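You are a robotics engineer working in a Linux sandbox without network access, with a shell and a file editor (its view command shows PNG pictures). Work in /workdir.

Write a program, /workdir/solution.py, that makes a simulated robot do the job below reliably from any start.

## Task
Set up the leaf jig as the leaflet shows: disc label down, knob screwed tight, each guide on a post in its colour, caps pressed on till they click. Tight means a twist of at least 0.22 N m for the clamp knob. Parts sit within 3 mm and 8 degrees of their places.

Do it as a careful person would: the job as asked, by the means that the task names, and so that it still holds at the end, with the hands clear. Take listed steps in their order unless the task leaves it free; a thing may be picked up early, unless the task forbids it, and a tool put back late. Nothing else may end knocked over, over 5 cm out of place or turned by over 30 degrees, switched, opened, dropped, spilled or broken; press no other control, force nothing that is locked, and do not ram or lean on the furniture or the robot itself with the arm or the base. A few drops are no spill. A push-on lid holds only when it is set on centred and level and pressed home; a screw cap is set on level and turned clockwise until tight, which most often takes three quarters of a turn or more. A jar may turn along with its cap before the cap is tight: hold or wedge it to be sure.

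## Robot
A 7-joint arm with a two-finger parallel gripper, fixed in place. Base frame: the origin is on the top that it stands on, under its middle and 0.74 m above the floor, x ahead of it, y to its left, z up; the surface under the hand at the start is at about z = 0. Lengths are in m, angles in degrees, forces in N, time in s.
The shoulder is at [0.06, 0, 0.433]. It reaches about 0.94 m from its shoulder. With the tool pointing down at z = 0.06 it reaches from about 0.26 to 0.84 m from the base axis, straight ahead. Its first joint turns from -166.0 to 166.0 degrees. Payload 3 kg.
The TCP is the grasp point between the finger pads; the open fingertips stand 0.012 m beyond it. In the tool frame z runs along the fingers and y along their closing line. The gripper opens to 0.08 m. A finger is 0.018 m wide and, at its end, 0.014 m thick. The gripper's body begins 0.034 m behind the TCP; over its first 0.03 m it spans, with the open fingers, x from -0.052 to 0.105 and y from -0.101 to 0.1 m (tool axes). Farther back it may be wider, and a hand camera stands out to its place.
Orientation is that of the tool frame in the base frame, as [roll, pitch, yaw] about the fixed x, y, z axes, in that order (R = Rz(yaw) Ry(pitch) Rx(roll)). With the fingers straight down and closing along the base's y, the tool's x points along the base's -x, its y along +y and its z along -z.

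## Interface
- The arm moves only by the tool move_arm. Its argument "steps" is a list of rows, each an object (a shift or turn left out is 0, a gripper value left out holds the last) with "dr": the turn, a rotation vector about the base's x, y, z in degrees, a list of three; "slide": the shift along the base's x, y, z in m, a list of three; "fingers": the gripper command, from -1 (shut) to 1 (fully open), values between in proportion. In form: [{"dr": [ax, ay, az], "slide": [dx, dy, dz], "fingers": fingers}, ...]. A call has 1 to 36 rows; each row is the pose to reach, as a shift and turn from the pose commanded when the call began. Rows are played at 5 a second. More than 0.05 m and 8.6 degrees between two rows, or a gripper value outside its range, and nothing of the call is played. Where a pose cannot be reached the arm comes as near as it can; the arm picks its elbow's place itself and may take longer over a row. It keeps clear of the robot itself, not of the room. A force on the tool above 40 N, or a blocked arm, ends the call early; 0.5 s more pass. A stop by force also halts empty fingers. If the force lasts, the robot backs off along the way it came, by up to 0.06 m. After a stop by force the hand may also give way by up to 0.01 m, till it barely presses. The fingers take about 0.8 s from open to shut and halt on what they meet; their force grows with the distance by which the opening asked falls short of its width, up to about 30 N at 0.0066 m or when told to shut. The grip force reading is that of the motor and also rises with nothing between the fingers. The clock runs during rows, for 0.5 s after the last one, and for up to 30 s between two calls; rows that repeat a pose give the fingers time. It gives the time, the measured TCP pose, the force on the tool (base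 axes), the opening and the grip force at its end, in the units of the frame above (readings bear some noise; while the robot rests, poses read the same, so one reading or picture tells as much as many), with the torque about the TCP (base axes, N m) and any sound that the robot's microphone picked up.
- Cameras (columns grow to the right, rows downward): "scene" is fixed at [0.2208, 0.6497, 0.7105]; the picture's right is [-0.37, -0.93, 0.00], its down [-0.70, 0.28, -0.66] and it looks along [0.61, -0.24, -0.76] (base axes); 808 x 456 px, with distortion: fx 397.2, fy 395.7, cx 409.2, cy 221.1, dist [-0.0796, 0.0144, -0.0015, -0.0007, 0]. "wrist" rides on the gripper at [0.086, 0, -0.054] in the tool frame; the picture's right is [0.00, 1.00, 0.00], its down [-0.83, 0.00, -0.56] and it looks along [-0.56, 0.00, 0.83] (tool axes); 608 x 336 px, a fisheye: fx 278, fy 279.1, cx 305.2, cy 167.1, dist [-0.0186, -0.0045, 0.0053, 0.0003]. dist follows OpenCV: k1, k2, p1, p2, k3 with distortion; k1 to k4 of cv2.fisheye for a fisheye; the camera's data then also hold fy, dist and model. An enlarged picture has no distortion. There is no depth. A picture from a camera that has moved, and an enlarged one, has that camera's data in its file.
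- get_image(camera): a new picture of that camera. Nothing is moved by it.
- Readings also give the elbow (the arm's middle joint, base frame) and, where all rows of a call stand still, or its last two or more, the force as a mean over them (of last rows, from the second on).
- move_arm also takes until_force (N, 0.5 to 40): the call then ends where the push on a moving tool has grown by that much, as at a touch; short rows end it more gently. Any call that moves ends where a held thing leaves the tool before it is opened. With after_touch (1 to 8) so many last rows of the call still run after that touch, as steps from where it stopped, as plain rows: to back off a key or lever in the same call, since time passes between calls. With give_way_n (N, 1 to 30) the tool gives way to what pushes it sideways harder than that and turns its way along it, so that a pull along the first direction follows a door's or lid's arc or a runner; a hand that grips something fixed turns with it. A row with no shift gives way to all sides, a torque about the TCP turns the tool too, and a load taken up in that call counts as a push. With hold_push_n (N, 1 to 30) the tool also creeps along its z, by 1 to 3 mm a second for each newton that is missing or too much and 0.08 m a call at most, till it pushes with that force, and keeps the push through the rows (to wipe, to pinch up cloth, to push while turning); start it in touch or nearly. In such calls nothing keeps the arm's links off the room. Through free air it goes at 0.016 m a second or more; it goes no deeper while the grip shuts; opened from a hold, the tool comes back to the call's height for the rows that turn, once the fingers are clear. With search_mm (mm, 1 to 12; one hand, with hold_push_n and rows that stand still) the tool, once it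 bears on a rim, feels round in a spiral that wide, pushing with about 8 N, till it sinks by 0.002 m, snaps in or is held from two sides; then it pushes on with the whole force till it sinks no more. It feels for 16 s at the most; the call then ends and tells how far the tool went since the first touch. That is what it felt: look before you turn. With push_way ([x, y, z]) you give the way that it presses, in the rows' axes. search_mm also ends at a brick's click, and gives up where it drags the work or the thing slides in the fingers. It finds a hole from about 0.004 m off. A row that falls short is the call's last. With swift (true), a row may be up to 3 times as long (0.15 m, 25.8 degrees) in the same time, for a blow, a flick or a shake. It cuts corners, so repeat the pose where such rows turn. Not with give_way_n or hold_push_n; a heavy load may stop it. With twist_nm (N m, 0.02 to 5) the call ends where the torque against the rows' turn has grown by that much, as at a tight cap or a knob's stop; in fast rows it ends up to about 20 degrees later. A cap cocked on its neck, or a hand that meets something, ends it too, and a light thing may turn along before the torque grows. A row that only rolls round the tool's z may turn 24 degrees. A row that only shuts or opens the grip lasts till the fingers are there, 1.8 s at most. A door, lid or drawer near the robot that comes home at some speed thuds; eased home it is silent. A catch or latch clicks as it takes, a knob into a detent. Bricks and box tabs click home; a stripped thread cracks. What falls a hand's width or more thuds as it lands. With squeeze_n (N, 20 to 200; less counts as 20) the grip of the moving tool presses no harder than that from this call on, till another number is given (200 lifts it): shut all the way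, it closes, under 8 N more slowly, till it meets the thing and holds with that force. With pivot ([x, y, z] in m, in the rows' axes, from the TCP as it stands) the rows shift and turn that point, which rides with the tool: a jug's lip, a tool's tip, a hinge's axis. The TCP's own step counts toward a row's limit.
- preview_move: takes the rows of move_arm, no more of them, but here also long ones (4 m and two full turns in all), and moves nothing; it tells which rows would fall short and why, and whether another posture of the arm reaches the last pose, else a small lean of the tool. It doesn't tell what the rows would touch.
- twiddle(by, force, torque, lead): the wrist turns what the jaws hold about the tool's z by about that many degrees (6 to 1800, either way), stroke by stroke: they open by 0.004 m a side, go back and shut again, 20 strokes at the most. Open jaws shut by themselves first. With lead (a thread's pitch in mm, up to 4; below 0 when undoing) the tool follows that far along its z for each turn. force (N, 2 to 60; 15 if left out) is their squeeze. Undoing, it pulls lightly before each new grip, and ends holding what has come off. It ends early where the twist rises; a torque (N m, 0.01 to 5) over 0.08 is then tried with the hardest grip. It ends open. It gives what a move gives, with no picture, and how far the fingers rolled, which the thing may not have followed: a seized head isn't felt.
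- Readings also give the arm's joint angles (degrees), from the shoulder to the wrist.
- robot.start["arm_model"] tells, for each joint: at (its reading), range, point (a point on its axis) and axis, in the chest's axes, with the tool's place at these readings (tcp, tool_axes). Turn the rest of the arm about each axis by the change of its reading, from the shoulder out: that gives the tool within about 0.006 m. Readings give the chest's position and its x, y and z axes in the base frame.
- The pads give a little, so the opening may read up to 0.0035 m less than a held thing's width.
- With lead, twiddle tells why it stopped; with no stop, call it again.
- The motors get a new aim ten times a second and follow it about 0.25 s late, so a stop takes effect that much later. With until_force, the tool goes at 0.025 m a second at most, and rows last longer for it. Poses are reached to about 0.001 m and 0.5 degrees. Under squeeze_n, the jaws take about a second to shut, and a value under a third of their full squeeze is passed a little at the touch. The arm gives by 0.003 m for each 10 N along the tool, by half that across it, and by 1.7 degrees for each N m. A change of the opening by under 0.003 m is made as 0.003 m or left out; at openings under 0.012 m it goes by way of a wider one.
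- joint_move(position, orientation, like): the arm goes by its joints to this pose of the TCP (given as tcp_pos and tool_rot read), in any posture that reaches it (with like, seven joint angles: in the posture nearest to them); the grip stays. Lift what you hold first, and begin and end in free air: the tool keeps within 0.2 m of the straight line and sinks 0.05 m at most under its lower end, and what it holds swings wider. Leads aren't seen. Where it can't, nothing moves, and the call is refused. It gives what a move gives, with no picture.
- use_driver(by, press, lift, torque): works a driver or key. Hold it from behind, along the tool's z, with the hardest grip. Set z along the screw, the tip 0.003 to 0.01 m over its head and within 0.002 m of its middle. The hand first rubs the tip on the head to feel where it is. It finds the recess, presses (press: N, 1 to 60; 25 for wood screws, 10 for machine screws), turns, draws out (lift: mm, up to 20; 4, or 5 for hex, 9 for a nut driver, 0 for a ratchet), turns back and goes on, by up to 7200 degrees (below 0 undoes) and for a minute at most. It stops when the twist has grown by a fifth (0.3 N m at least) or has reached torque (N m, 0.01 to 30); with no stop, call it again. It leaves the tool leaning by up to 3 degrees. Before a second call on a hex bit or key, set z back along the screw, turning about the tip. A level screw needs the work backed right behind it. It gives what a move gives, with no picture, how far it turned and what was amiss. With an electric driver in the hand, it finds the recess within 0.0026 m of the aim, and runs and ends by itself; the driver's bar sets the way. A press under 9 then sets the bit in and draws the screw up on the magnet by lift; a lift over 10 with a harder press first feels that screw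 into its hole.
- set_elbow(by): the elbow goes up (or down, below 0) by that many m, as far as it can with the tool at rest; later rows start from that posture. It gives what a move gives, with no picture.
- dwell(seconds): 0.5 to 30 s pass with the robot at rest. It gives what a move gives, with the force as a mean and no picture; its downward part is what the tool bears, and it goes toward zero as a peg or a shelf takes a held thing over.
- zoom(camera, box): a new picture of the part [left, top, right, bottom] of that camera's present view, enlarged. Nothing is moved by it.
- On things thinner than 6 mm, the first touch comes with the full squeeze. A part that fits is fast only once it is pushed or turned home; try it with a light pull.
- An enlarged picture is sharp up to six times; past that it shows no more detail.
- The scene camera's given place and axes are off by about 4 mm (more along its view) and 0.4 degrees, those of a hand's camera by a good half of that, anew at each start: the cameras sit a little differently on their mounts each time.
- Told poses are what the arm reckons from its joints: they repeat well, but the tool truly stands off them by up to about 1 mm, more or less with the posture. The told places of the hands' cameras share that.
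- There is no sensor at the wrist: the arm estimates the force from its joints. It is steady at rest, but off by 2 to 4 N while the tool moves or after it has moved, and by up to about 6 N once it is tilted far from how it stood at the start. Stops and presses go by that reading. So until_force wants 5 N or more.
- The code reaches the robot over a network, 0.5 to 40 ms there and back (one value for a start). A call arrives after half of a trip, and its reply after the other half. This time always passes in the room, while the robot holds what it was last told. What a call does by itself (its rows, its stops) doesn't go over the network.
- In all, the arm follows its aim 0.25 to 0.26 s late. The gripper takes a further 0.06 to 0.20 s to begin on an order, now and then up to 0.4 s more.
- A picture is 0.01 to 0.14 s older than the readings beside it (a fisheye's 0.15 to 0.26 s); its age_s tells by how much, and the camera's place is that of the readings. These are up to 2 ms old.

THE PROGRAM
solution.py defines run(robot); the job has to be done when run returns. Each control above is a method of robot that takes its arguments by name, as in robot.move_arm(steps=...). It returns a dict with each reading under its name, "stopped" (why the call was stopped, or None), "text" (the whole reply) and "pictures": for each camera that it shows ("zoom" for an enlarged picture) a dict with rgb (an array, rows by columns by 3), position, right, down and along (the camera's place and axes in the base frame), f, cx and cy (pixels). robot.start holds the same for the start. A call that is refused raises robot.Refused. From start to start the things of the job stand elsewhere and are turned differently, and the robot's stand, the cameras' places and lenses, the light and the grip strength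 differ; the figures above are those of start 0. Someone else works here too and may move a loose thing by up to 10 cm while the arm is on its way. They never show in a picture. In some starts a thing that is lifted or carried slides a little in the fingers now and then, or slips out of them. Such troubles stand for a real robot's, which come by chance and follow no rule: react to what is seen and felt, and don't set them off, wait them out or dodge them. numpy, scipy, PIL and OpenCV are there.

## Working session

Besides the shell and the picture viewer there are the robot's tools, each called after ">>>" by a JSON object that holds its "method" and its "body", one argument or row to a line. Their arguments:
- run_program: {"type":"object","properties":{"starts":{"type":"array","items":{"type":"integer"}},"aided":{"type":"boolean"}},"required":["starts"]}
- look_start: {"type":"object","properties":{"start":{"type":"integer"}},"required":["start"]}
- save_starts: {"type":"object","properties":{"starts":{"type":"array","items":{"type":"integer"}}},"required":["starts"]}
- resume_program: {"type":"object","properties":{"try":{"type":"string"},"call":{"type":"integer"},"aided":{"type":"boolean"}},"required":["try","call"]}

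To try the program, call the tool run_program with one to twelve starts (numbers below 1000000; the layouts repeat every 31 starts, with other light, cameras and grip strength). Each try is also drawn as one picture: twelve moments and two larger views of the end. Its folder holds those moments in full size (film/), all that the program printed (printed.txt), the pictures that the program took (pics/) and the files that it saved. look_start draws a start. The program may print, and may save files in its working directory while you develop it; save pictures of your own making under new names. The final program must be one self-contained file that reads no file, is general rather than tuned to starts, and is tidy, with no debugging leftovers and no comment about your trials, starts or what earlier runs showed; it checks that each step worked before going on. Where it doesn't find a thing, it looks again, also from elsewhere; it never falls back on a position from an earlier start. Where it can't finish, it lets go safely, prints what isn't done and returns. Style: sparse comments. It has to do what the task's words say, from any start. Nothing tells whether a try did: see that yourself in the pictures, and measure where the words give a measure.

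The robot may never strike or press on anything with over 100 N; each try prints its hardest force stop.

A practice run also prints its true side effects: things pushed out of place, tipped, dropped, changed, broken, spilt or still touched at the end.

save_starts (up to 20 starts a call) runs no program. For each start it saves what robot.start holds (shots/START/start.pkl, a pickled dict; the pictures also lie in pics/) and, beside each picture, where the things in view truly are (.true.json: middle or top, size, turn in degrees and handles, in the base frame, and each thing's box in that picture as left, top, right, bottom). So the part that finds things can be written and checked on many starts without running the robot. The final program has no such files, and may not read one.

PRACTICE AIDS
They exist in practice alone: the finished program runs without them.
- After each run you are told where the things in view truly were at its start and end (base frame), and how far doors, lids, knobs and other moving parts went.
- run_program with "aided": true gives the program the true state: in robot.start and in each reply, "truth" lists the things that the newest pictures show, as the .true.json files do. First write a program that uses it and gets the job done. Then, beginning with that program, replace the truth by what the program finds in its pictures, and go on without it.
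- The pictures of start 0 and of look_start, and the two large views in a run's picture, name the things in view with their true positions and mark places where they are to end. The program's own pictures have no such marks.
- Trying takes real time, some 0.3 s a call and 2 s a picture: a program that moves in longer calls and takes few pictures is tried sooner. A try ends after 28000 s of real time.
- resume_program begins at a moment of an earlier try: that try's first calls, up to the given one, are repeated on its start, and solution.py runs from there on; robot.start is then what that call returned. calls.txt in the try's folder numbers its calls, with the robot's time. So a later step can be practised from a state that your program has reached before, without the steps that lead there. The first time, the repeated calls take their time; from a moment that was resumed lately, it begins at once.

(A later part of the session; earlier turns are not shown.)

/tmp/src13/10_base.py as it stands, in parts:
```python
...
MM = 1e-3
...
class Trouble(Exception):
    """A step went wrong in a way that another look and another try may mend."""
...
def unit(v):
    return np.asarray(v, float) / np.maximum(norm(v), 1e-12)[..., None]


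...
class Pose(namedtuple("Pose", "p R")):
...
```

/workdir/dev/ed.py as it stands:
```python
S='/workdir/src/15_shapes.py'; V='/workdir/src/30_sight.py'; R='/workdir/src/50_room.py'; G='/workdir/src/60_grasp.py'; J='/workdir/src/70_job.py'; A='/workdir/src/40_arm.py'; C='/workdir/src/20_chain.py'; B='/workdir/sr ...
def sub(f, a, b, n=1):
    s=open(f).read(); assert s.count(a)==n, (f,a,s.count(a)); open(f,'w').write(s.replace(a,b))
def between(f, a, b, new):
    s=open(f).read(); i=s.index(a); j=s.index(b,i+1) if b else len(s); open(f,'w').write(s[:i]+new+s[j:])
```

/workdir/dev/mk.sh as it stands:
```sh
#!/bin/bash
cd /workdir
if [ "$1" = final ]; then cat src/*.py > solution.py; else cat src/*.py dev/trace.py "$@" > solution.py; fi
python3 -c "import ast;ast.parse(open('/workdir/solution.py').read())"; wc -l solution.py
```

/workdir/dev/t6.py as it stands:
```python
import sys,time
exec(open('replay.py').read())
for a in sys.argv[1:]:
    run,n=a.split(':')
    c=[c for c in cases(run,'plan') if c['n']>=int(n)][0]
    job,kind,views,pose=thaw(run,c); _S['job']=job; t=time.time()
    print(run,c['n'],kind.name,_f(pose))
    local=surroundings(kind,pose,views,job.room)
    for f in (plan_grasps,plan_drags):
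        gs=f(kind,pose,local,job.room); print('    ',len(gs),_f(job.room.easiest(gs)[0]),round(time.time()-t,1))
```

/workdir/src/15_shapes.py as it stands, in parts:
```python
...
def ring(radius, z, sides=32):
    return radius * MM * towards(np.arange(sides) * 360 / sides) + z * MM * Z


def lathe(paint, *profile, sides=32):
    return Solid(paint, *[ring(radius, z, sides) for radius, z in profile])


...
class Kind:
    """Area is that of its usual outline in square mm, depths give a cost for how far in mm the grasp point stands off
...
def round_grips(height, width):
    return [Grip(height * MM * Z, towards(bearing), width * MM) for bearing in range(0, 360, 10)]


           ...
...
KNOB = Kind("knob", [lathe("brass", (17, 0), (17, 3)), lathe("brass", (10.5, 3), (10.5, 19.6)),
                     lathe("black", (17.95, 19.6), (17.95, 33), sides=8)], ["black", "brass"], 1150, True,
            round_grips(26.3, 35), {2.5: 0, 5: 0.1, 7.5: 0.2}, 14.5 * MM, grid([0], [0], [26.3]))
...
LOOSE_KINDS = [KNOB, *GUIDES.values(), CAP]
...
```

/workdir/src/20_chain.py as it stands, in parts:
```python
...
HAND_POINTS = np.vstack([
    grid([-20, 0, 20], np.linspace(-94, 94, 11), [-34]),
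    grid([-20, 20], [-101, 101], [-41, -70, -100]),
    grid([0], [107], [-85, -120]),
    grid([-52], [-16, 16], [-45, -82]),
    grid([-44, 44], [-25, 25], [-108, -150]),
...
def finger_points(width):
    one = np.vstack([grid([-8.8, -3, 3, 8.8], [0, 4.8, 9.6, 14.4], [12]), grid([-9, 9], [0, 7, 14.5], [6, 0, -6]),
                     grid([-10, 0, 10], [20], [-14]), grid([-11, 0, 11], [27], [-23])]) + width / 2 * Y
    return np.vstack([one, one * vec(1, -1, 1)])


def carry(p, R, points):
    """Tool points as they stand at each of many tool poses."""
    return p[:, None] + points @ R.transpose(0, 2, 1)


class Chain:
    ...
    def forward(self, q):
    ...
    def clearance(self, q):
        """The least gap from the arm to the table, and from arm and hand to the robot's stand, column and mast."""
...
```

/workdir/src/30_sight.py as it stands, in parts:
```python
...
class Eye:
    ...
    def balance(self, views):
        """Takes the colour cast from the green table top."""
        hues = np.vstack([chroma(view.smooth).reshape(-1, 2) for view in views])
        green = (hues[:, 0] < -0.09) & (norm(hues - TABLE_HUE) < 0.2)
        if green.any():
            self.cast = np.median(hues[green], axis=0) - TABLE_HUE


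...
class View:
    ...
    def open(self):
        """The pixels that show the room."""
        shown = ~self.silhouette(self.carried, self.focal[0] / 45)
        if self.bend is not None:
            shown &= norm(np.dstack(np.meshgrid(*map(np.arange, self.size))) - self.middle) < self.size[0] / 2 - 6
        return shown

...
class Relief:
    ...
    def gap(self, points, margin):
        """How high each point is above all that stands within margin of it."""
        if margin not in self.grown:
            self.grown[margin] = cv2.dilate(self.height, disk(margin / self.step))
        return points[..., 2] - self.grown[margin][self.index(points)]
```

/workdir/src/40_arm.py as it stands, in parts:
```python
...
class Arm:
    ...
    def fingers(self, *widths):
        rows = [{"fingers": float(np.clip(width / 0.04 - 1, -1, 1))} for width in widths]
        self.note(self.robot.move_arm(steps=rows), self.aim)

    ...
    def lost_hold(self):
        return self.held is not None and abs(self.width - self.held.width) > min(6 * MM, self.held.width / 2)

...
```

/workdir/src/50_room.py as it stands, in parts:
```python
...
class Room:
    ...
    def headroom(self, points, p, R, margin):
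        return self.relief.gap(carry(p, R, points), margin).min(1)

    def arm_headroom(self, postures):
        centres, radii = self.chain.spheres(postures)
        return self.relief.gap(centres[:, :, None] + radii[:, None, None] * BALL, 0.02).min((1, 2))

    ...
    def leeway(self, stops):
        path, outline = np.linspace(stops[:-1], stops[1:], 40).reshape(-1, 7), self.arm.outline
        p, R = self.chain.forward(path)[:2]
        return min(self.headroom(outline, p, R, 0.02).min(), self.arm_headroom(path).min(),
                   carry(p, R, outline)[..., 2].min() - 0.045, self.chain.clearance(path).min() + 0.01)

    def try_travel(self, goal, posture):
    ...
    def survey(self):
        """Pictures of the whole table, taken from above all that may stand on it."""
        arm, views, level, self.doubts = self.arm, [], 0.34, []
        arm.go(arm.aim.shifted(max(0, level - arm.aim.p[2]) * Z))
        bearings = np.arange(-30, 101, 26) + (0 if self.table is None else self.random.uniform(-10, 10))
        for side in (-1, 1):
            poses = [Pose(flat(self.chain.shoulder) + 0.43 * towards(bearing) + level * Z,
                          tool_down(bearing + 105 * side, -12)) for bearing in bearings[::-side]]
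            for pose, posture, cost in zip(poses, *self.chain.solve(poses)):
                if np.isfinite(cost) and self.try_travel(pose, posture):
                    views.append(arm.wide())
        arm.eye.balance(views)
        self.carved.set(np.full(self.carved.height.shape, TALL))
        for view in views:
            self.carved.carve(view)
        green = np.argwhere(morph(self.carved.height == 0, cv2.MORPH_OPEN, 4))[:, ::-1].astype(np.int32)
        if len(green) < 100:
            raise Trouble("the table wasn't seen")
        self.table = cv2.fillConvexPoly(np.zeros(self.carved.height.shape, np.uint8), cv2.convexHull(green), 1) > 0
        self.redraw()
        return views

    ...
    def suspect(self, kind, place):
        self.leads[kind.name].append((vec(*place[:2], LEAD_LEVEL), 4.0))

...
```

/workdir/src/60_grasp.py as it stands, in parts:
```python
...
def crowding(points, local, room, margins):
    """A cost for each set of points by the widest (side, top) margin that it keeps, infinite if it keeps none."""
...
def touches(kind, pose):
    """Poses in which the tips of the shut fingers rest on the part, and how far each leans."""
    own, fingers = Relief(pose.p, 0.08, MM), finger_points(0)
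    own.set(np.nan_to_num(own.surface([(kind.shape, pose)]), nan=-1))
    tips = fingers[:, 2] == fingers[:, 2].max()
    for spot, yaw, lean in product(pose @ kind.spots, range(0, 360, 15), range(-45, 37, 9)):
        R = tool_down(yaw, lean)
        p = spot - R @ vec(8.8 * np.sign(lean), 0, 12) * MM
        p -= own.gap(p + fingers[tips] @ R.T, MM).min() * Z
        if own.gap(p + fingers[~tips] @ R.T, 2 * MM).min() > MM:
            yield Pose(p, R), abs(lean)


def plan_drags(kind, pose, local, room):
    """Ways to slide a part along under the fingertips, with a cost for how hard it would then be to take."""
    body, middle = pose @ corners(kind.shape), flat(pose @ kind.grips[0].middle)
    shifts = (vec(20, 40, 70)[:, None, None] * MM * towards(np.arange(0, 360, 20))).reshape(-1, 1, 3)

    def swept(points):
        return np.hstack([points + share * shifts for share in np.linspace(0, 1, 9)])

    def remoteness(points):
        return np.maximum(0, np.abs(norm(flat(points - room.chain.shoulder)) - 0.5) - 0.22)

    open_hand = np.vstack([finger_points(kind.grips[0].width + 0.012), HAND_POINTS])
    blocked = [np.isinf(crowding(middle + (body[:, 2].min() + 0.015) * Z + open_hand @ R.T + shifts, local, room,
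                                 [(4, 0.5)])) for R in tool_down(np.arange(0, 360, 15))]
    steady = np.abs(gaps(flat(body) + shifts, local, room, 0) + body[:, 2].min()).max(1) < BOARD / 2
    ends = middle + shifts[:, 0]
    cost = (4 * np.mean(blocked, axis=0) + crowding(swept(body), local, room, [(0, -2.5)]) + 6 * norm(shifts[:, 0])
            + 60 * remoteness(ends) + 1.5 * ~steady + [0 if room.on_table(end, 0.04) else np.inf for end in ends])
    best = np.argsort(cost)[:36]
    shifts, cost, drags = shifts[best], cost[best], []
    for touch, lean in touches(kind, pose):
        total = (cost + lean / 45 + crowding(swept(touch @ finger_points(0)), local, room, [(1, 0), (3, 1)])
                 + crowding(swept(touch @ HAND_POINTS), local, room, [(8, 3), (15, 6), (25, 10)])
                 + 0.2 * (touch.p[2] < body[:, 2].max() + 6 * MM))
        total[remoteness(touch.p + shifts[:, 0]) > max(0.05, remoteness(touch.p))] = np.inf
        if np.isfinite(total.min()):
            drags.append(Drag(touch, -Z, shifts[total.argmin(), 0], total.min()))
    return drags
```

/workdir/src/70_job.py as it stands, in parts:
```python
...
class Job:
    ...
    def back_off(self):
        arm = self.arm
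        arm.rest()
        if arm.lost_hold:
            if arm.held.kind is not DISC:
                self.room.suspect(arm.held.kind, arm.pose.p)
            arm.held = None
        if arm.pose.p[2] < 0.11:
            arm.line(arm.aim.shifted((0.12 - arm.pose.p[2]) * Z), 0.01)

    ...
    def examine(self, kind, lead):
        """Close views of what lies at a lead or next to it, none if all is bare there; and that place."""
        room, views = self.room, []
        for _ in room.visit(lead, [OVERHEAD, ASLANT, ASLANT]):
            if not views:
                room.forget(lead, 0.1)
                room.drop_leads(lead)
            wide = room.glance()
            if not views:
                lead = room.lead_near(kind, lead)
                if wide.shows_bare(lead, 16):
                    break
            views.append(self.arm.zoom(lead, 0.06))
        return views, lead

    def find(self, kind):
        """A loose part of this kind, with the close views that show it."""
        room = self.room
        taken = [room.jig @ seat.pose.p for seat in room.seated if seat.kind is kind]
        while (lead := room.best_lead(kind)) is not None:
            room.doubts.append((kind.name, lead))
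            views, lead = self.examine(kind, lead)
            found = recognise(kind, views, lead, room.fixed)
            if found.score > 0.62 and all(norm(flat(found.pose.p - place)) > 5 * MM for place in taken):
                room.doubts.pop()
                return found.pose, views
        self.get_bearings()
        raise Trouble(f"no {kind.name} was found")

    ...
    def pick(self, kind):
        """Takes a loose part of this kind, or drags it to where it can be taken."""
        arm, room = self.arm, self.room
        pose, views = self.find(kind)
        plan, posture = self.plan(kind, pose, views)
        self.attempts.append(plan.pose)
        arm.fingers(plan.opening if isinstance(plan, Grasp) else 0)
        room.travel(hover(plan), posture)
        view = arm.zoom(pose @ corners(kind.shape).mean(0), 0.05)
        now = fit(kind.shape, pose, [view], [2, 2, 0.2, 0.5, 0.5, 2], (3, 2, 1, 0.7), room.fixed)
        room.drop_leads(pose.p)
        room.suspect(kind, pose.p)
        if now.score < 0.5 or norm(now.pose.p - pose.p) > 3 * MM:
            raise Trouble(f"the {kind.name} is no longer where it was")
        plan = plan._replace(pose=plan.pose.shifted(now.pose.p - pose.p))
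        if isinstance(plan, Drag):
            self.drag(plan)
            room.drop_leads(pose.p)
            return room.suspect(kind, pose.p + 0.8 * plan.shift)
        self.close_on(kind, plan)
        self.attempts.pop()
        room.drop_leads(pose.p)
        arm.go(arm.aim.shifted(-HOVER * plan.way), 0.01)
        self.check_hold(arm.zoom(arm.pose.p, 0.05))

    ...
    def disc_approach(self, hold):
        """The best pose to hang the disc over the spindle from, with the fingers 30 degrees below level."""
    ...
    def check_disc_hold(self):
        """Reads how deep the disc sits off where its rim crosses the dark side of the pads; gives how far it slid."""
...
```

```bash
cd /workdir && python3 - <<'E'
exec(open('/workdir/dev/ed.py').read())
between(S,'KNOB = Kind(','DISC = Kind(','''KNOB = Kind("knob", [lathe("brass", (16.7, 0), (16.7, 3)), lathe("brass", (10.5, 3), (10.5, 19.6)),
                     lathe("black", (16.75, 19.6), (17.95, 20.8), (17.95, 31.8), (16.75, 33), sides=8)],
            ["black", "brass"], 1150, True, round_grips(26.3, 35), {2.5: 0, 5: 0.1, 7.5: 0.2}, 14.5 * MM,
            ring(9, 26.3, 4))
''')
sub(A,'abs(self.width - self.held.width) > min(6 * MM, self.held.width / 2)','abs(self.width - self.held.width) > 6 * MM')
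sub(J,'found.score > 0.62 and','found.score > 0.58 and')
sub(J,'''            if arm.held.kind is not DISC:
                self.room.suspect(arm.held.kind, arm.pose.p)
''','''            self.room.suspect(arm.held.kind, arm.pose.p)
''')
sub(J,'''        arm, room = self.arm, self.room
        cost, home, posture = self.disc_approach(arm.held.pose)
''','''        arm, room = self.arm, self.room
        self.check_disc_hold()
        cost, home, posture = self.disc_approach(arm.held.pose)
''')
sub(R,'''        p, R = self.chain.forward(path)[:2]
        return min(self.headroom(outline, p, R, 0.02).min(), self.arm_headroom(path).min(),
                   carry(p, R, outline)[..., 2].min() - 0.045, self.chain.clearance(path).min() + 0.01)
''','''        (p, R), own = self.chain.forward(path)[:2], self.chain.clearance(path)
        return min(self.headroom(outline, p, R, 0.02).min(), self.arm_headroom(path).min(),
                   carry(p, R, outline)[..., 2].min() - 0.045, own.min() + 0.01 - min(0, own[0]))
''')
sub(R,'''        arm.eye.balance(views)
''','''        if not views:
            raise Trouble("there is no way to look over the table")
        arm.eye.balance(views)
''')
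sub(G,'''    """Poses in which the tips of the shut fingers rest on the part, and how far each leans."""''','''    """Poses in which the tips of the shut fingers rest on the part, with where they touch and how far they lean."""''')
sub(G,'''        p -= own.gap(p + fingers[tips] @ R.T, MM).min() * Z
        if own.gap(p + fingers[~tips] @ R.T, 2 * MM).min() > MM:
            yield Pose(p, R), abs(lean)
''','''        lift = -own.gap(p + fingers[tips] @ R.T, MM).min() * Z
        if own.gap(p + lift + fingers[~tips] @ R.T, 2 * MM).min() > MM:
            yield Pose(p + lift, R), spot + lift, abs(lean)
''')
between(G,'    best = np.argsort(cost)[:36]',"        total[remoteness",'''    best, feet = np.argsort(cost)[:36], body[body[:, 2] < body[:, 2].min() + 1.5 * MM]
    shifts, cost, drags = shifts[best], cost[best], []
    for touch, contact, lean in touches(kind, pose):
        footing = ((feet - contact) @ unit(shifts[:, 0]).T).max(0) / max(contact[2] - feet[0, 2], 0.01)
        total = (cost + lean / 45 + 5 * np.clip(0.8 - footing, 0, 0.5)
                 + crowding(swept(touch @ finger_points(0)), local, room, [(1, 0), (3, 1)])
                 + crowding(swept(touch @ HAND_POINTS), local, room, [(8, 3), (15, 6), (25, 10)]))
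''')
E
cd dev; python3 t6.py 018_start2:138 014_start1:505 014_start15:518 017_start11:280 014_start12:127; ./mk.sh
```

```text
018_start2 138 knob <[365.5  89.9  32.5] tilt 180.0@45 x@145.8>
     0 None 1.2
     37 Drag(<[360.5  84.8  47.3] tilt 135.0@-90 x@-90.0> by [53.6 45.   0. ] cost 4.42) 6.9
014_start1 505 cap <[376.4 243.3   7.9] tilt 88.0@7 x@-82.0>
     0 None 1.3
     36 Drag(<[388.1 243.   31.3] tilt 162.0@-15 x@165.0> by [-3.5 19.7  0. ] cost 7.32) 2.9
014_start15 518 cap <[375.4 231.8   0.3] tilt 0.4@-41 x@-111.7>
     0 None 1.2
     25 Drag(<[381.3 235.2  28.1] tilt 171.0@30 x@-150.0> by [ 12.2 -68.9   0. ] cost 5.51) 2.8
017_start11 294 red guide <[134.5 860.1   0.6] tilt 0.8@72 x@-78.4>
     48 None 0.7
     844 Drag(<[119.7 825.7  17.5] tilt 153.0@90 x@90.0> by [-12.2 -68.9   0. ] cost 5.74) 10.2
014_start12 127 knob <[331.1 -75.4  16.6] tilt 88.2@-136 x@-45.2>
     32 Grasp(<[312.8 -93.   19.7] tilt 157.5@-136 x@43.8> open 49 inhand <[24.6  0.  -6.8] tilt 69.3@180 x@90.0> cost 10.69) 1.3
     68 Drag(<[306.4 -88.   49.4] tilt 144.0@-150 x@-150.0> by [20.  0.  0.] cost 4.72) 7.6
1881 solution.py
```

```bash
cd /workdir && ls && wc -l src/*.py && cat dev/mk.sh && cat src/10_base.py src/15_shapes.py
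```

```text
dev
pics
runs
shots
solution.py
src
start0
  100 src/10_base.py
  176 src/15_shapes.py
  117 src/20_chain.py
  422 src/30_sight.py
  103 src/40_arm.py
  294 src/50_room.py
  141 src/60_grasp.py
  424 src/70_job.py
 1777 total
#!/bin/bash
cd /workdir
if [ "$1" = final ]; then cat src/*.py > solution.py; else cat src/*.py dev/trace.py "$@" > solution.py; fi
python3 -c "import ast;ast.parse(open('/workdir/solution.py').read())"; wc -l solution.py
"""Sets up the leaf jig: the disc, the clamp knob, four arc guides and four post caps.

Things are found by fitting their shapes to pictures of the wrist camera. A part that lies badly for its seat is
first stood upright on a free patch of the table.
"""
from collections import namedtuple
from dataclasses import dataclass
from functools import cached_property, lru_cache
from itertools import combinations, product

import cv2
import numpy as np
from scipy import ndimage
from scipy.spatial import ConvexHull
from scipy.spatial.transform import Rotation

MM = 1e-3
X, Y, Z = np.eye(3)


class Trouble(Exception):
    """A step went wrong in a way that another look and another try may mend."""


def vec(*values):
    return np.array(values, float)


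def norm(v):
    return np.linalg.norm(v, axis=-1)


def dot(a, b):
    return (a * b).sum(-1)


def unit(v):
    return np.asarray(v, float) / np.maximum(norm(v), 1e-12)[..., None]


def flat(v):
    return v * vec(1, 1, 0)


def turn(axis, degrees):
    return Rotation.from_rotvec(unit(axis) * np.asarray(degrees)[..., None], degrees=True).as_matrix()


def heading(v):
    return np.degrees(np.arctan2(v[1], v[0]))


def towards(degrees):
    return turn(Z, degrees) @ X


def angle(a, b):
    return np.degrees(np.arccos(np.clip(dot(unit(a), unit(b)), -1, 1)))


def tool_down(yaw, lean=0.0):
    """Fingers down with the camera's side towards yaw; a positive lean swings the hand that way over the fingers."""
    return turn(Z, yaw) @ turn(X, 180) @ turn(Y, -np.asarray(lean))


def grid(xs, ys, zs):
    return np.array(list(product(xs, ys, zs))) * MM


class Pose(namedtuple("Pose", "p R")):
    def __matmul__(self, other):
        if isinstance(other, Pose):
            return Pose(self.p + self.R @ other.p, self.R @ other.R)
        return self.p + other @ self.R.T

    @property
    def inverse(self):
        return Pose(-self.R.T @ self.p, self.R.T)

    def shifted(self, by):
        return Pose(self.p + by, self.R)

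    def turned(self, R, about):
        return Pose(about + R @ (self.p - about), R @ self.R)

    def nudged(self, x, about, axes=np.eye(3)):
        """Shifted by x[:3] mm and turned by x[3:6] degrees, both along the given axes."""
        spin = Rotation.from_rotvec(axes @ x[3:6], degrees=True).as_matrix()
        return self.turned(spin, about).shifted(axes @ x[:3] * MM)

    def turn_to(self, other):
        return Rotation.from_matrix(other.R @ self.R.T).as_rotvec(degrees=True)


def standing(p, yaw=0.0):
    return Pose(p, turn(Z, yaw))


def tool_pose(reply):
    return Pose(vec(*reply["tcp_pos"]), Rotation.from_euler("xyz", reply["tool_rot"], degrees=True).as_matrix())


# ---------------------------------------------------------------- shapes

class Solid:
    """A convex body of one paint."""

    def __init__(self, paint, *points):
        points = np.vstack(points)
        hull = ConvexHull(points)
        faces = hull.equations
        edges = np.array([(corners[k - 1], corners[k - 2], i, j)
                          for i, (corners, beside) in enumerate(zip(hull.simplices, hull.neighbors))
                          for k, j in enumerate(beside) if j > i and faces[i, :3] @ faces[j, :3] < 0.99999])
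        self.paint, self.points = paint, points[hull.vertices]
        self.ends, self.sides = points[edges[:, :2]], faces[edges[:, 2:]]
        self.faces = np.unique(faces.round(7), axis=0)
        self.middle = self.points.mean(0)
        self.radius = norm(self.points - self.middle).max()

    def entry(self, eye, rays):
        """The multiple of each ray at which it enters the solid, infinite for a miss."""
        ranges = np.full(len(rays), np.inf)
        near = norm(np.cross(self.middle - eye, rays)) < self.radius * norm(rays)
        rate = rays[near] @ self.faces[:, :3].T
        t = -(self.faces @ np.append(eye, 1)) / np.where(np.abs(rate) < 1e-12, 1e-12, rate)
        enter, leave = np.where(rate < 0, t, -np.inf).max(1), np.where(rate >= 0, t, np.inf).min(1)
        ranges[near] = np.where((0 < enter) & (enter < leave), enter, np.inf)
        return ranges

    def contour(self, eye, spacing):
        """Points on the outline as seen from eye, with the directions along it and out of it."""
        facing = self.sides @ np.append(eye, 1) > 0
        rim = facing[:, 0] != facing[:, 1]
        a, b = self.ends[rim, 0], self.ends[rim, 1]
        run = np.cumsum(norm(b - a))
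        marks = np.arange(spacing / 2, run[-1], spacing)
        k = np.searchsorted(run, marks)
        along = unit(b - a)[k]
        points = b[k] - along * (run[k] - marks)[:, None]
        outward = unit(np.cross(along, points - eye))
        return points, along, outward * np.sign(dot(outward, points - self.middle))[:, None]


def corners(shape):
    return np.vstack([solid.points for solid in shape])


def bounds(shape):
    return corners(shape).min(0), corners(shape).max(0)


def first_hit(scene, eye, rays):
    """For a list of (shape, pose): how far each ray gets, and which of all their solids it meets (-1: none)."""
    ranges = np.array([solid.entry(pose.inverse @ eye, rays @ pose.R) for shape, pose in scene for solid in shape])
    nearest = ranges.min(0)
    return nearest, np.where(np.isfinite(nearest), ranges.argmin(0), -1)


def ring(radius, z, sides=32):
    return radius * MM * towards(np.arange(sides) * 360 / sides) + z * MM * Z


def lathe(paint, *profile, sides=32):
    return Solid(paint, *[ring(radius, z, sides) for radius, z in profile])


def square(half, *zs):
    return grid([-half, half], [-half, half], zs)


POST_RADIUS, BOARD, CLUTTER, TALL = 77.15 * MM, 12 * MM, 0.13, 0.27
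DISC_LEVEL, GUIDE_LEVEL, CAP_LEVEL = 36.6 * MM, 37.3 * MM, 51.2 * MM
POSTS = {0: "red", 90: "blue", 180: "red", 270: "blue"}


def jig_shape():
    """The jig's x runs along the diagonal with the red posts."""
    plate = np.vstack([square(75, 2, 11.3), square(74.3, 12)]) @ turn(Z, 45)
    solids = [Solid("white", plate), lathe("plain", (21, 12), (21, 34)), lathe("black", (21, 34), (21, 36)),
              lathe("plain", (7.3, 36), (7.3, 38.5), (3, 43.3), sides=12), lathe("plain", (3, 43), (3, 51.5), sides=8)]
    for bearing, colour in POSTS.items():
        foot = POST_RADIUS * towards(bearing)
        solids += [Solid(colour, square(8.85, 12, 37.25) + foot), Solid("plain", square(4.45, 37.25, 50) + foot),
                   Solid("plain", square(2.3, 50, 58.7) + foot)]
    return solids


def guide_shape(colour, tip):
    """The origin is under the middle of the block, and x points along the leaf."""
    radius = ((tip - 31.5) ** 2 + 37.5 ** 2) / (2 * (tip - 31.5))
    span = np.degrees(np.arcsin(37.5 / radius))
    arc = (radius * towards(np.linspace(-span, span, 15)) + (tip - radius) * X) * MM
    leaf = np.vstack([arc, grid([10.9], [-10.9, 10.9], [0]), grid([25], [-36, 36], [0])])
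    return [Solid(colour, square(10.9, 0, 12.8)), Solid(colour, leaf, leaf + 1.6 * MM * Z)]


@lru_cache(64)
def hand_shape(millimetres):
    solids = [Solid("plain", grid([-22, 22], [-101, 101], [-34, -100]))]
    for side in (1, -1):
        def block(xs, ys, zs):
            return grid(xs, side * (millimetres / 2 + vec(*ys)), zs)
        solids += [Solid("black", block([-8.8, 8.8], [0, 8.3], [-5.8, 8.5]), block([-5, 5], [0, 8.3], [12])),
                   Solid("black", block([8, 8.8], [8, 9.6], [-5.8, 8.5])),
                   Solid("plain", block([-8.7, 8.7], [8.3, 14.5], [-5.8, 8.5]), block([-5, 5], [8.3, 14.5], [12])),
                   Solid("plain", block([-8.7, 8.7], [8.5, 15], [-5.8]), block([-11, 11], [14, 28], [-24, -34]))]
    return solids


JIG = jig_shape()
BARE_DISC = [lathe("beige", (60, -0.6), (60, 0.6), sides=72)]
LABEL = [lathe("white", (60, -0.6), (60, 0.6), sides=72), lathe("blue", (57.5, 0.6), (57.5, 0.65), sides=72),
         lathe("white", (55.3, 0.65), (55.3, 0.7), sides=72)]
RACK = [Solid("plain", grid([-11, 11], [-52, 52], [12, 32]))]
IN_RACK = Pose(71 * MM * Z, turn(Y, 90))
LEAFLET = [Solid("white", grid([-96.5, 96.5], [-210, 210], [0]), grid([0], [-210, 210], [265]))]

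# The middle of what the pads take, the line on which they close, and the width.
Grip = namedtuple("Grip", "middle across width")


@dataclass(eq=False)
class Kind:
    """Area is that of its usual outline in square mm, depths give a cost for how far in mm the grasp point stands off
    the middle of a grip, entry is how far above its seat it first meets the jig, and it is dragged by its spots."""
    name: str
    shape: list
    paints: list
    area: float
    is_round: bool
    grips: list
    depths: dict
    entry: float
    spots: np.ndarray


@dataclass(eq=False)
class Seat:
    name: str
    kind: Kind
    pose: Pose


def round_grips(height, width):
    return [Grip(height * MM * Z, towards(bearing), width * MM) for bearing in range(0, 360, 10)]


def guide_kind(colour, tip):
    grips = [Grip(6.5 * MM * Z, across, 21.8 * MM) for across in (Y, -Y, X, -X)]
    depths = {7.8: 0, 8.6: 0.1, 6: 0.2, 10.3: 0.6, 12: 1.5}
    spots = np.vstack([grips[0].middle, grid([33], [-22, 0, 22], [1])])
    return Kind(f"{colour} guide", guide_shape(colour, tip), [colour], 2000, False, grips, depths, 21.5 * MM, spots)


GUIDES = {"red": guide_kind("red", 51.6), "blue": guide_kind("blue", 44.9)}
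CAP = Kind("cap", [lathe("black", (8.5, 0), (9, 0.5), (9, 12), (6.5, 14.5)), lathe("hole", (3.1, -0.05), (3.1, 0))],
           ["black"], 300, True, round_grips(7.25, 18) + [Grip(7.25 * MM * Z, way * Z, 14.5 * MM) for way in (1, -1)],
           {7: 0, 8.2: 0.1, 5.5: 0.2, 10.3: 1.5}, 8 * MM, grid([0], [0], [7.25]))
KNOB = Kind("knob", [lathe("brass", (16.7, 0), (16.7, 3)), lathe("brass", (10.5, 3), (10.5, 19.6)),
                     lathe("black", (16.75, 19.6), (17.95, 20.8), (17.95, 31.8), (16.75, 33), sides=8)],
            ["black", "brass"], 1150, True, round_grips(26.3, 35), {2.5: 0, 5: 0.1, 7.5: 0.2}, 14.5 * MM,
            ring(9, 26.3, 4))
DISC = Kind("disc", BARE_DISC, [], 11300, True, [], {}, 15 * MM, ring(35, 0, 6))
LOOSE_KINDS = [KNOB, *GUIDES.values(), CAP]


def post_seat(kind, bearing, level):
    return Seat(f"{kind.name} on {POSTS[bearing]} post {bearing // 180 + 1}", kind,
                standing(POST_RADIUS * towards(bearing) + level * Z, bearing + 180))


DISC_SEAT = Seat("disc label down on the hub", DISC, standing(DISC_LEVEL * Z))
KNOB_SEAT = Seat("knob screwed tight", KNOB, standing(GUIDE_LEVEL * Z))
GUIDE_SEATS = [post_seat(GUIDES[colour], bearing, GUIDE_LEVEL) for bearing, colour in POSTS.items()]
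CAP_SEATS = [post_seat(CAP, bearing, CAP_LEVEL) for bearing in POSTS]
```

```bash
cd /workdir && cat src/70_job.py
```

```text
# ---------------------------------------------------------------- the job

class Job:
    def __init__(self, robot):
        self.robot, self.arm, self.chain = robot, Arm(robot), Chain(robot.start)
        self.room = Room(self.arm, self.chain)
        self.attempts, self.failed_fits = [], 0
        self.pending, self.secured = None, False

    def open_seats(self, seats):
        return [seat for seat in seats if seat not in self.room.seated]

    def persist(self, step, done, tries):
        """Repeats a step until it has done its part."""
        for _ in range(tries):
            if done():
                return
            try:
                step()
            except (Trouble, self.robot.Refused) as trouble:
                print(f"Trying again: {trouble}")
                self.back_off()
        if not done():
            raise Trouble("too many tries failed")

    def back_off(self):
        arm = self.arm
        arm.rest()
        if arm.lost_hold:
            self.room.suspect(arm.held.kind, arm.pose.p)
            arm.held = None
        if arm.pose.p[2] < 0.11:
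            arm.line(arm.aim.shifted((0.12 - arm.pose.p[2]) * Z), 0.01)

    def get_bearings(self):
        room = self.room
        views = room.survey()
        room.find_leaflet(views)
        if room.jig is None:
            room.find_jig(views)
        for view in views:
            room.gather_leads(view)
        return views

    # ------------------------------------------------------------ taking parts

    def examine(self, kind, lead):
        """Close views of what lies at a lead or next to it, none if all is bare there; and that place."""
        room, views = self.room, []
        for _ in room.visit(lead, [OVERHEAD, ASLANT, ASLANT]):
            if not views:
                room.forget(lead, 0.1)
                room.drop_leads(lead)
            wide = room.glance()
            if not views:
                lead = room.lead_near(kind, lead)
                if wide.shows_bare(lead, 16):
                    break
            views.append(self.arm.zoom(lead, 0.06))
        return views, lead

    def find(self, kind):
        """A loose part of this kind, with the close views that show it."""
        room = self.room
        taken = [room.jig @ seat.pose.p for seat in room.seated if seat.kind is kind]
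        while (lead := room.best_lead(kind)) is not None:
            room.doubts.append((kind.name, lead))
            views, lead = self.examine(kind, lead)
            found = recognise(kind, views, lead, room.fixed)
            if found.score > 0.58 and all(norm(flat(found.pose.p - place)) > 5 * MM for place in taken):
                room.doubts.pop()
                return found.pose, views
        self.get_bearings()
        raise Trouble(f"no {kind.name} was found")

    def plan(self, kind, pose, views):
        """A grasp on the part, or a drag if there is none or grasps keep failing there; and the posture for it."""
        room, local = self.room, surroundings(kind, pose, views, self.room)
        attempts = [old for old in self.attempts if norm(old.p - pose.p) < 0.05]
        for planner in (plan_drags, plan_grasps) if len(attempts) % 3 == 2 else (plan_grasps, plan_drags):
            plan, posture = room.easiest(
                plan._replace(cost=plan.cost + 2 * sum(norm(plan.pose.turn_to(old)) < 25 for old in attempts))
                for plan in planner(kind, pose, local, room))
            if plan:
                return plan, posture
        room.doubts.append((kind.name, pose.p))
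        raise Trouble(f"there is no clear way to the {kind.name}")

    def drag(self, drag):
        """The arm's give turns a little too much depth into a light press."""
        arm = self.arm
        arm.go(drag.pose.shifted(0.012 * Z))
        arm.line(drag.pose.shifted(-2.5 * MM * Z), 3 * MM, until_force=20)
        if arm.reply["stopped"]:
            raise Trouble("the fingers met something before the part")
        arm.line(drag.pose.shifted(drag.shift - 2.5 * MM * Z), 4 * MM, until_force=15)
        arm.rise(0.03)

    def close_on(self, kind, grasp):
        """Goes in by touch from the hover, and shuts the fingers if nothing was in the way."""
        arm = self.arm
        if not arm.reaches(grasp.pose):
            raise Trouble(f"the {kind.name} is out of reach that way")
        arm.go(hover(grasp))
        if not arm.feel(grasp.pose) and (norm(arm.pose.p - grasp.pose.p) > 2 * MM or arm.load > 12):
            raise Trouble(f"the fingers met something on the way to the {kind.name}")
        arm.fingers(0, 0)
        if abs(arm.width - grasp.width + MM) > 3 * MM or arm.load > 25:
            arm.fingers(grasp.opening)
            raise Trouble(f"the fingers didn't close on the {kind.name}")
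        arm.held, self.failed_fits = Held(kind, grasp.in_hand, arm.width), 0

    def pick(self, kind):
        """Takes a loose part of this kind, or drags it to where it can be taken."""
        arm, room = self.arm, self.room
        pose, views = self.find(kind)
        plan, posture = self.plan(kind, pose, views)
        self.attempts.append(plan.pose)
        arm.fingers(plan.opening if isinstance(plan, Grasp) else 0)
        room.travel(hover(plan), posture)
        view = arm.zoom(pose @ corners(kind.shape).mean(0), 0.05)
        now = fit(kind.shape, pose, [view], [2, 2, 0.2, 0.5, 0.5, 2], (3, 2, 1, 0.7), room.fixed)
        room.drop_leads(pose.p)
        room.suspect(kind, pose.p)
        if now.score < 0.5 or norm(now.pose.p - pose.p) > 3 * MM:
            raise Trouble(f"the {kind.name} is no longer where it was")
        plan = plan._replace(pose=plan.pose.shifted(now.pose.p - pose.p))
        if isinstance(plan, Drag):
            self.drag(plan)
            room.drop_leads(pose.p)
            return room.suspect(kind, pose.p + 0.8 * plan.shift)
        self.close_on(kind, plan)
        self.attempts.pop()
        room.drop_leads(pose.p)
        arm.go(arm.aim.shifted(-HOVER * plan.way), 0.01)
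        self.check_hold(arm.zoom(arm.pose.p, 0.05))

    def check_hold(self, view):
        """Measures how the part lies in the fingers, and gives how far it has slid."""
        arm = self.arm
        kind, before, _ = arm.held
        if arm.lost_hold:
            raise Trouble(f"the {kind.name} slipped out")
        view.carried = view.carried[:1]
        found = fit(kind.shape, arm.pose @ before, [view], [2, 0.4, 2, 1, 3, 1 + 9 * kind.is_round],
                    (5, 3, 2, 1, 0.7), axes=arm.pose.R)
        if found.score > 0.5:
            arm.held = arm.held._replace(pose=arm.pose.inverse @ found.pose)
        view.carried = arm.carried
        return norm(arm.held.pose.p - before.p)

    def let_go(self):
        arm = self.arm
        arm.fingers(*(arm.width + vec(4, 8, 14) * MM))
        arm.held = None

    def set_down(self):
        """Puts the held part on a free patch of the table, as near upright as the hand can lean."""
        arm, room = self.arm, self.room
        kind = arm.held.kind
        for spot in room.free_spots((arm.pose.p + room.jig.p) / 2):
            order = np.argsort(landing_tilts(arm.held.pose) + np.abs(LEANS) / 8)
            R = np.array([tool_down(yaw, lean) for lean in LEANS[order] for yaw in range(0, 360, 30)])
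            solid = np.vstack([arm.held.pose @ corners(kind.shape), finger_points(arm.width)])
            p = spot - (solid @ R[:, 2].T).min(0)[:, None] * Z
            clear = np.flatnonzero(room.headroom(HAND_POINTS, p, R, 0.02) > 4 * MM)[:24]
            if len(clear) == 0:
                continue
            poses = [Pose(p[k], R[k]) for k in clear]
            postures, cost = room.postures(poses)
            best = (cost + clear // 12).argmin()
            if np.isinf(cost[best]):
                continue
            room.travel(poses[best].shifted(0.07 * Z), postures[best])
            view = room.glance()
            patch = spot + grid(range(-30, 31, 3), range(-30, 31, 3), [0])
            shown = view.sample(view.open, patch) > 0
            if (view.sample(view.masks["green"], patch[shown]) == 0).sum() > 20:
                room.forget(spot, 0.04)
                room.redraw()
                continue
            arm.go(poses[best].shifted(0.02 * Z))
            arm.feel(poses[best].shifted(-0.5 * MM * Z))
            self.let_go()
            arm.rise(0.07)
            room.forget(spot, 0.04)
            room.redraw()
            room.suspect(kind, spot)
            return
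        raise Trouble(f"there is no room to set the {kind.name} down")

    # ------------------------------------------------------------ seating parts

    def hover_over(self, seats):
        """Brings the held part just above the best of these seats; gives the seat and the tool's pose at it."""
        arm, room = self.arm, self.room
        kind = arm.held.kind
        options = [(seat, seat.pose @ standing(0 * Z, yaw)) for seat in seats
                   for yaw in (range(0, 360, 20) if kind.is_round else [0])]
        poses = [room.jig @ place @ arm.held.pose.inverse for _, place in options]
        postures, cost = room.postures(poses)
        p, R = poses_of(poses)
        cost += sum(room.headroom(HAND_POINTS, p, R, margin) < 5 * MM for margin in (0.005, 0.01, 0.02, 0.03))
        cost += 0.5 * angle(R[:, :, 0], p - room.jig.p) / 180 * (kind is not KNOB)
        if np.isinf(cost.min()):
            raise Trouble(f"the {kind.name}'s seat is out of reach")
        (seat, place), posture = options[cost.argmin()], postures[cost.argmin()]
        above = place.shifted((kind.entry + 0.025) * Z)
        room.travel(room.jig @ above @ arm.held.pose.inverse, posture)
        for _ in range(3):
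            view = arm.zoom(arm.pose @ (0.04 * Z), 0.1)
            moved = self.check_hold(view) + room.follow_jig([view])
            if not fits_seat(arm.held.pose):
                raise Trouble(f"the {kind.name} has turned in the fingers")
            if moved < 4 * MM:
                return seat, room.jig @ place @ arm.held.pose.inverse
            arm.go(room.jig @ above @ arm.held.pose.inverse)
        raise Trouble("the jig or the part keeps moving")

    def lower(self, seats):
        """Lowers the held part on to a seat by touch, pushes a cap till it clicks, and lets go."""
        arm, kind = self.arm, self.arm.held.kind
        self.failed_fits += 1
        seat, home = self.hover_over(seats)
        arm.go(home.shifted((kind.entry + 4 * MM) * Z), 0.01)
        arm.feel(home.shifted(-1.5 * MM * Z))
        slack, clicked = (8 if kind is KNOB else 5.5 if kind is CAP else 1.5) * MM, arm.clicked
        if kind is CAP:
            clicked = clicked or arm.press(25, search_mm=3) or arm.press(30)
        elif arm.pose.p[2] > home.p[2] + slack:
            arm.press(8, search_mm=3)
        if not clicked and arm.pose.p[2] > home.p[2] + slack:
            raise Trouble(f"the {kind.name} didn't go on")
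        self.pending, self.secured = seat, clicked or kind in GUIDES.values()
        self.let_go()
        if kind is KNOB:
            self.tighten()
        arm.rise(0.05)

    def tighten(self):
        """From round the knob's head, screws it down until the twist rises."""
        arm = self.arm
        for _ in range(6):
            arm.fingers(0.046)
            arm.go(Pose(vec(*self.room.jig.p[:2], arm.aim.p[2]), tool_down(heading(arm.pose.R[:, 0]))), 0.005)
            arm.note(self.robot.twiddle(by=720, lead=1, torque=0.3))
            self.secured = "torque asked for" in arm.reply["text"]
            if self.secured:
                break
        arm.fingers(0.05)

    def reach_down_to(self, point):
        """Brings the upright tool to the hover over a point of the jig, and gives its pose at that point."""
        poses = [Pose(point, tool_down(yaw)) for yaw in range(0, 360, 20)]
        postures, cost = self.room.postures(poses)
        cost += sum(self.room.headroom(HAND_POINTS, *poses_of(poses), margin) < 5 * MM for margin in (0.01, 0.03))
        self.room.travel(poses[cost.argmin()].shifted(HOVER * Z), postures[cost.argmin()])
        return poses[cost.argmin()]

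    def screw_again(self, foot):
        self.arm.fingers(0.05)
        if not self.arm.feel(self.reach_down_to(foot + 29 * MM * Z)):
            raise Trouble("the fingers met something on the way to the knob")
        if self.secured:
            self.arm.note(self.robot.twiddle(by=-360, lead=-1))
        self.tighten()
        self.arm.rise(0.05)

    def press_again(self, foot, height):
        """Presses on the cap's top with the fingers shut."""
        arm = self.arm
        arm.fingers(0)
        touch = self.reach_down_to(foot + 26.5 * MM * Z)
        arm.feel(touch.shifted(2 * MM * Z))
        arm.line(touch.shifted(-(height + 0.012) * Z), MM, until_force=33)
        self.secured = True
        arm.rise(0.05)

    def height_over(self, seat):
        """How far above its seat the pictures show the part, or None if they don't show it square on its axis."""
        arm, room, kind = self.arm, self.room, seat.kind
        middle = room.jig @ (0.04 * Z)
        views = [arm.zoom(middle, 0.115) for _ in room.visit(room.jig @ seat.pose.p, [ASLANT, ASLANT])]
        room.follow_jig(views)
        place, slack = room.jig @ seat.pose, [2, 2, 3, 2, 2, 25 if kind.is_round else 4]
        found = max((fit(kind.shape, place.shifted(lift * Z), views, slack, (4, 2.5, 1.5, 1), room.fixed)
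                     for lift in np.arange(0, kind.entry, 5 * MM)), key=lambda f: f.score)
        off = found.pose.p - place.p
        label_up = kind is DISC and any(view.sample(view.masks["bluish"], place @ ring(56.4, 0.6)).mean() > 0.3
                                        for view in views)
        square_on = norm(flat(off)) < 2.5 * MM and alike(kind, found.pose.R, place.R, 7)
        return off[2] if found.score > 0.45 and square_on and not label_up else None

    def finish(self):
        """Looks at the part that was last let go on the jig, and books it or works on it again."""
        room, seat = self.room, self.pending
        height = self.height_over(seat)
        place = room.jig @ seat.pose.p
        if height is not None and height < 2 * MM and self.secured:
            self.pending = None
            room.seated.append(seat)
            room.drop_leads(place)
            room.redraw()
        elif height is not None and seat.kind is KNOB:
            self.screw_again(place + height * Z)
        elif height is not None and seat.kind is CAP:
            self.press_again(place + height * Z, height)
        else:
            self.pending = None
            if seat.kind is not DISC:
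                room.suspect(seat.kind, place)
            raise Trouble(f"not seen in place: {seat.name}")

    def mount_part(self, seats):
        held, seats = self.arm.held, self.open_seats(seats)
        if held and fits_seat(held.pose) and self.failed_fits < 2:
            self.lower([seat for seat in seats if seat.kind is held.kind])
        elif held:
            self.set_down()
        elif self.pending:
            self.finish()
        else:
            self.pick(seats[0].kind)

    # ------------------------------------------------------------ the disc

    def pick_disc(self):
        arm, room = self.arm, self.room
        holds = [Pose(IN_RACK.p + 54.5 * MM * Z, tool_down(yaw)).inverse @ IN_RACK for yaw in (90, -90)]
        poses = [room.rack @ IN_RACK @ hold.inverse for hold in holds]
        postures, cost = room.postures(poses)
        cost += [self.disc_approach(hold)[0] for hold in holds]
        if np.isinf(cost.min()):
            raise Trouble("the disc is out of reach")
        hold, front = holds[cost.argmin()], room.rack.R[:, 0]
        arm.fingers(0.03)
        room.travel(poses[cost.argmin()].shifted(HOVER * Z + 0.07 * front), postures[cost.argmin()])
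        found = room.fit_rack(room.rack, [arm.zoom(room.rack @ IN_RACK.p, 0.09)])
        if found.score < 0.4 or norm(found.pose.p - room.rack.p) > 5 * MM:
            room.rack, room.disc_in_rack = None, False
            raise Trouble("the disc is no longer where it was")
        self.close_on(DISC, Grasp(room.rack @ IN_RACK @ hold.inverse, -Z, 1.2 * MM, 0.03, hold, 0))
        arm.rise(0.04, 0.008)
        near = room.carved.distance(room.rack.p) < 0.07
        room.carved.set(np.where(near, np.minimum(room.carved.height, 0.046), room.carved.height))
        room.disc_in_rack = False
        room.redraw()

    def disc_approach(self, hold):
        """The best pose to hang the disc over the spindle from, with the fingers 30 degrees below level."""
        room, poses = self.room, []
        up = np.sign(hold.R[1, 2])
        for yaw in heading(room.jig.R[:, 0]) + np.add.outer(np.arange(45, 360, 90), np.arange(-20, 21, 10)).ravel():
            R = turn(Z, yaw) @ turn(Y, 120) @ turn(Z, 90 * -up)
            poses.append(Pose(room.jig.p + 1.5 * MM * towards(yaw) + 47 * MM * Z - R @ hold.p, R))
        postures, cost = room.postures(poses)
        p, R = poses_of(poses)
        for margin, price in ((0.005, 20), (0.015, 2), (0.03, 1)):
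            cost += price * (room.headroom(HAND_POINTS, p, R, margin) < 3 * MM)
        cost += np.tile([0.6, 0.2, 0, 0.2, 0.6], 4)
        return cost.min(), poses[cost.argmin()], postures[cost.argmin()]

    def check_disc_hold(self):
        """Reads how deep the disc sits off where its rim crosses the dark side of the pads; gives how far it slid."""
        arm, depths = self.arm, np.arange(-5.5, 11, 0.25)
        view = arm.zoom(arm.pose @ (vec(9, 0, 3) * MM), 0.018)
        rim, pads = (view.sample(view.smooth[..., 0], arm.pose @ grid([8.8], ys, depths)).reshape(len(ys), -1)
                     for ys in (np.linspace(-0.5, 0.5, 7), [-4, 4]))
        rim, dark = rim.mean(0), np.median(pads)
        if rim[-8:].mean() < 1.3 * dark:
            arm.held = None
            raise Trouble("the disc slipped out")
        crossing = depths[np.cumsum(rim - 0.75 * dark - 0.25 * rim[-8:].mean()).argmin()]
        before = arm.held.pose
        arm.held = arm.held._replace(pose=Pose((crossing + 59.35) * MM * Z, before.R))
        return norm(arm.held.pose.p - before.p)

    def place_disc(self):
        """Hangs the disc on the spindle, and lets it tip flat by opening the fingers slowly."""
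        arm, room = self.arm, self.room
        self.check_disc_hold()
        cost, home, posture = self.disc_approach(arm.held.pose)
        if cost > 20:
            raise Trouble("there is no room to bring the disc to the jig")
        room.travel(home.shifted(0.06 * Z), posture)
        middle = home @ arm.held.pose.p - room.jig.p
        room.follow_jig([arm.wide()])
        self.check_disc_hold()
        home = Pose(room.jig.p + middle - home.R @ arm.held.pose.p, home.R)
        arm.go(home.shifted(0.025 * Z))
        arm.feel(home)
        if self.check_disc_hold() > 2 * MM or norm(arm.pose.p - home.p) > 3 * MM:
            raise Trouble("the disc didn't go over the spindle")
        for width in (0.03, 0.055, 0.08):
            arm.fingers(*np.linspace(arm.width + 4 * MM, width, 5))
        arm.held, self.pending, self.secured = None, DISC_SEAT, True
        arm.go(arm.aim.shifted(-0.03 * unit(flat(home.R[:, 2]))), 0.005)
        arm.rise(0.08)

    def mount_disc(self):
        if self.arm.held:
            return self.place_disc()
        if self.pending:
            return self.finish()
        if not self.room.disc_in_rack:
            self.room.find_disc(self.get_bearings())
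        self.pick_disc()

    def work(self):
        self.persist(self.mount_disc, lambda: not self.open_seats([DISC_SEAT]), 14)
        for seats in ([KNOB_SEAT], GUIDE_SEATS, CAP_SEATS):
            self.persist(lambda: self.mount_part(seats), lambda: not self.open_seats(seats), 16 + 14 * len(seats))


def run(robot):
    job = Job(robot)
    try:
        job.work()
    except Trouble as trouble:
        print(f"Stopped: {trouble}")
    left = job.open_seats([DISC_SEAT, KNOB_SEAT, *GUIDE_SEATS, *CAP_SEATS])
    print("Not done: " + "; ".join(seat.name for seat in left) if left else "The leaf jig is set up.")
```

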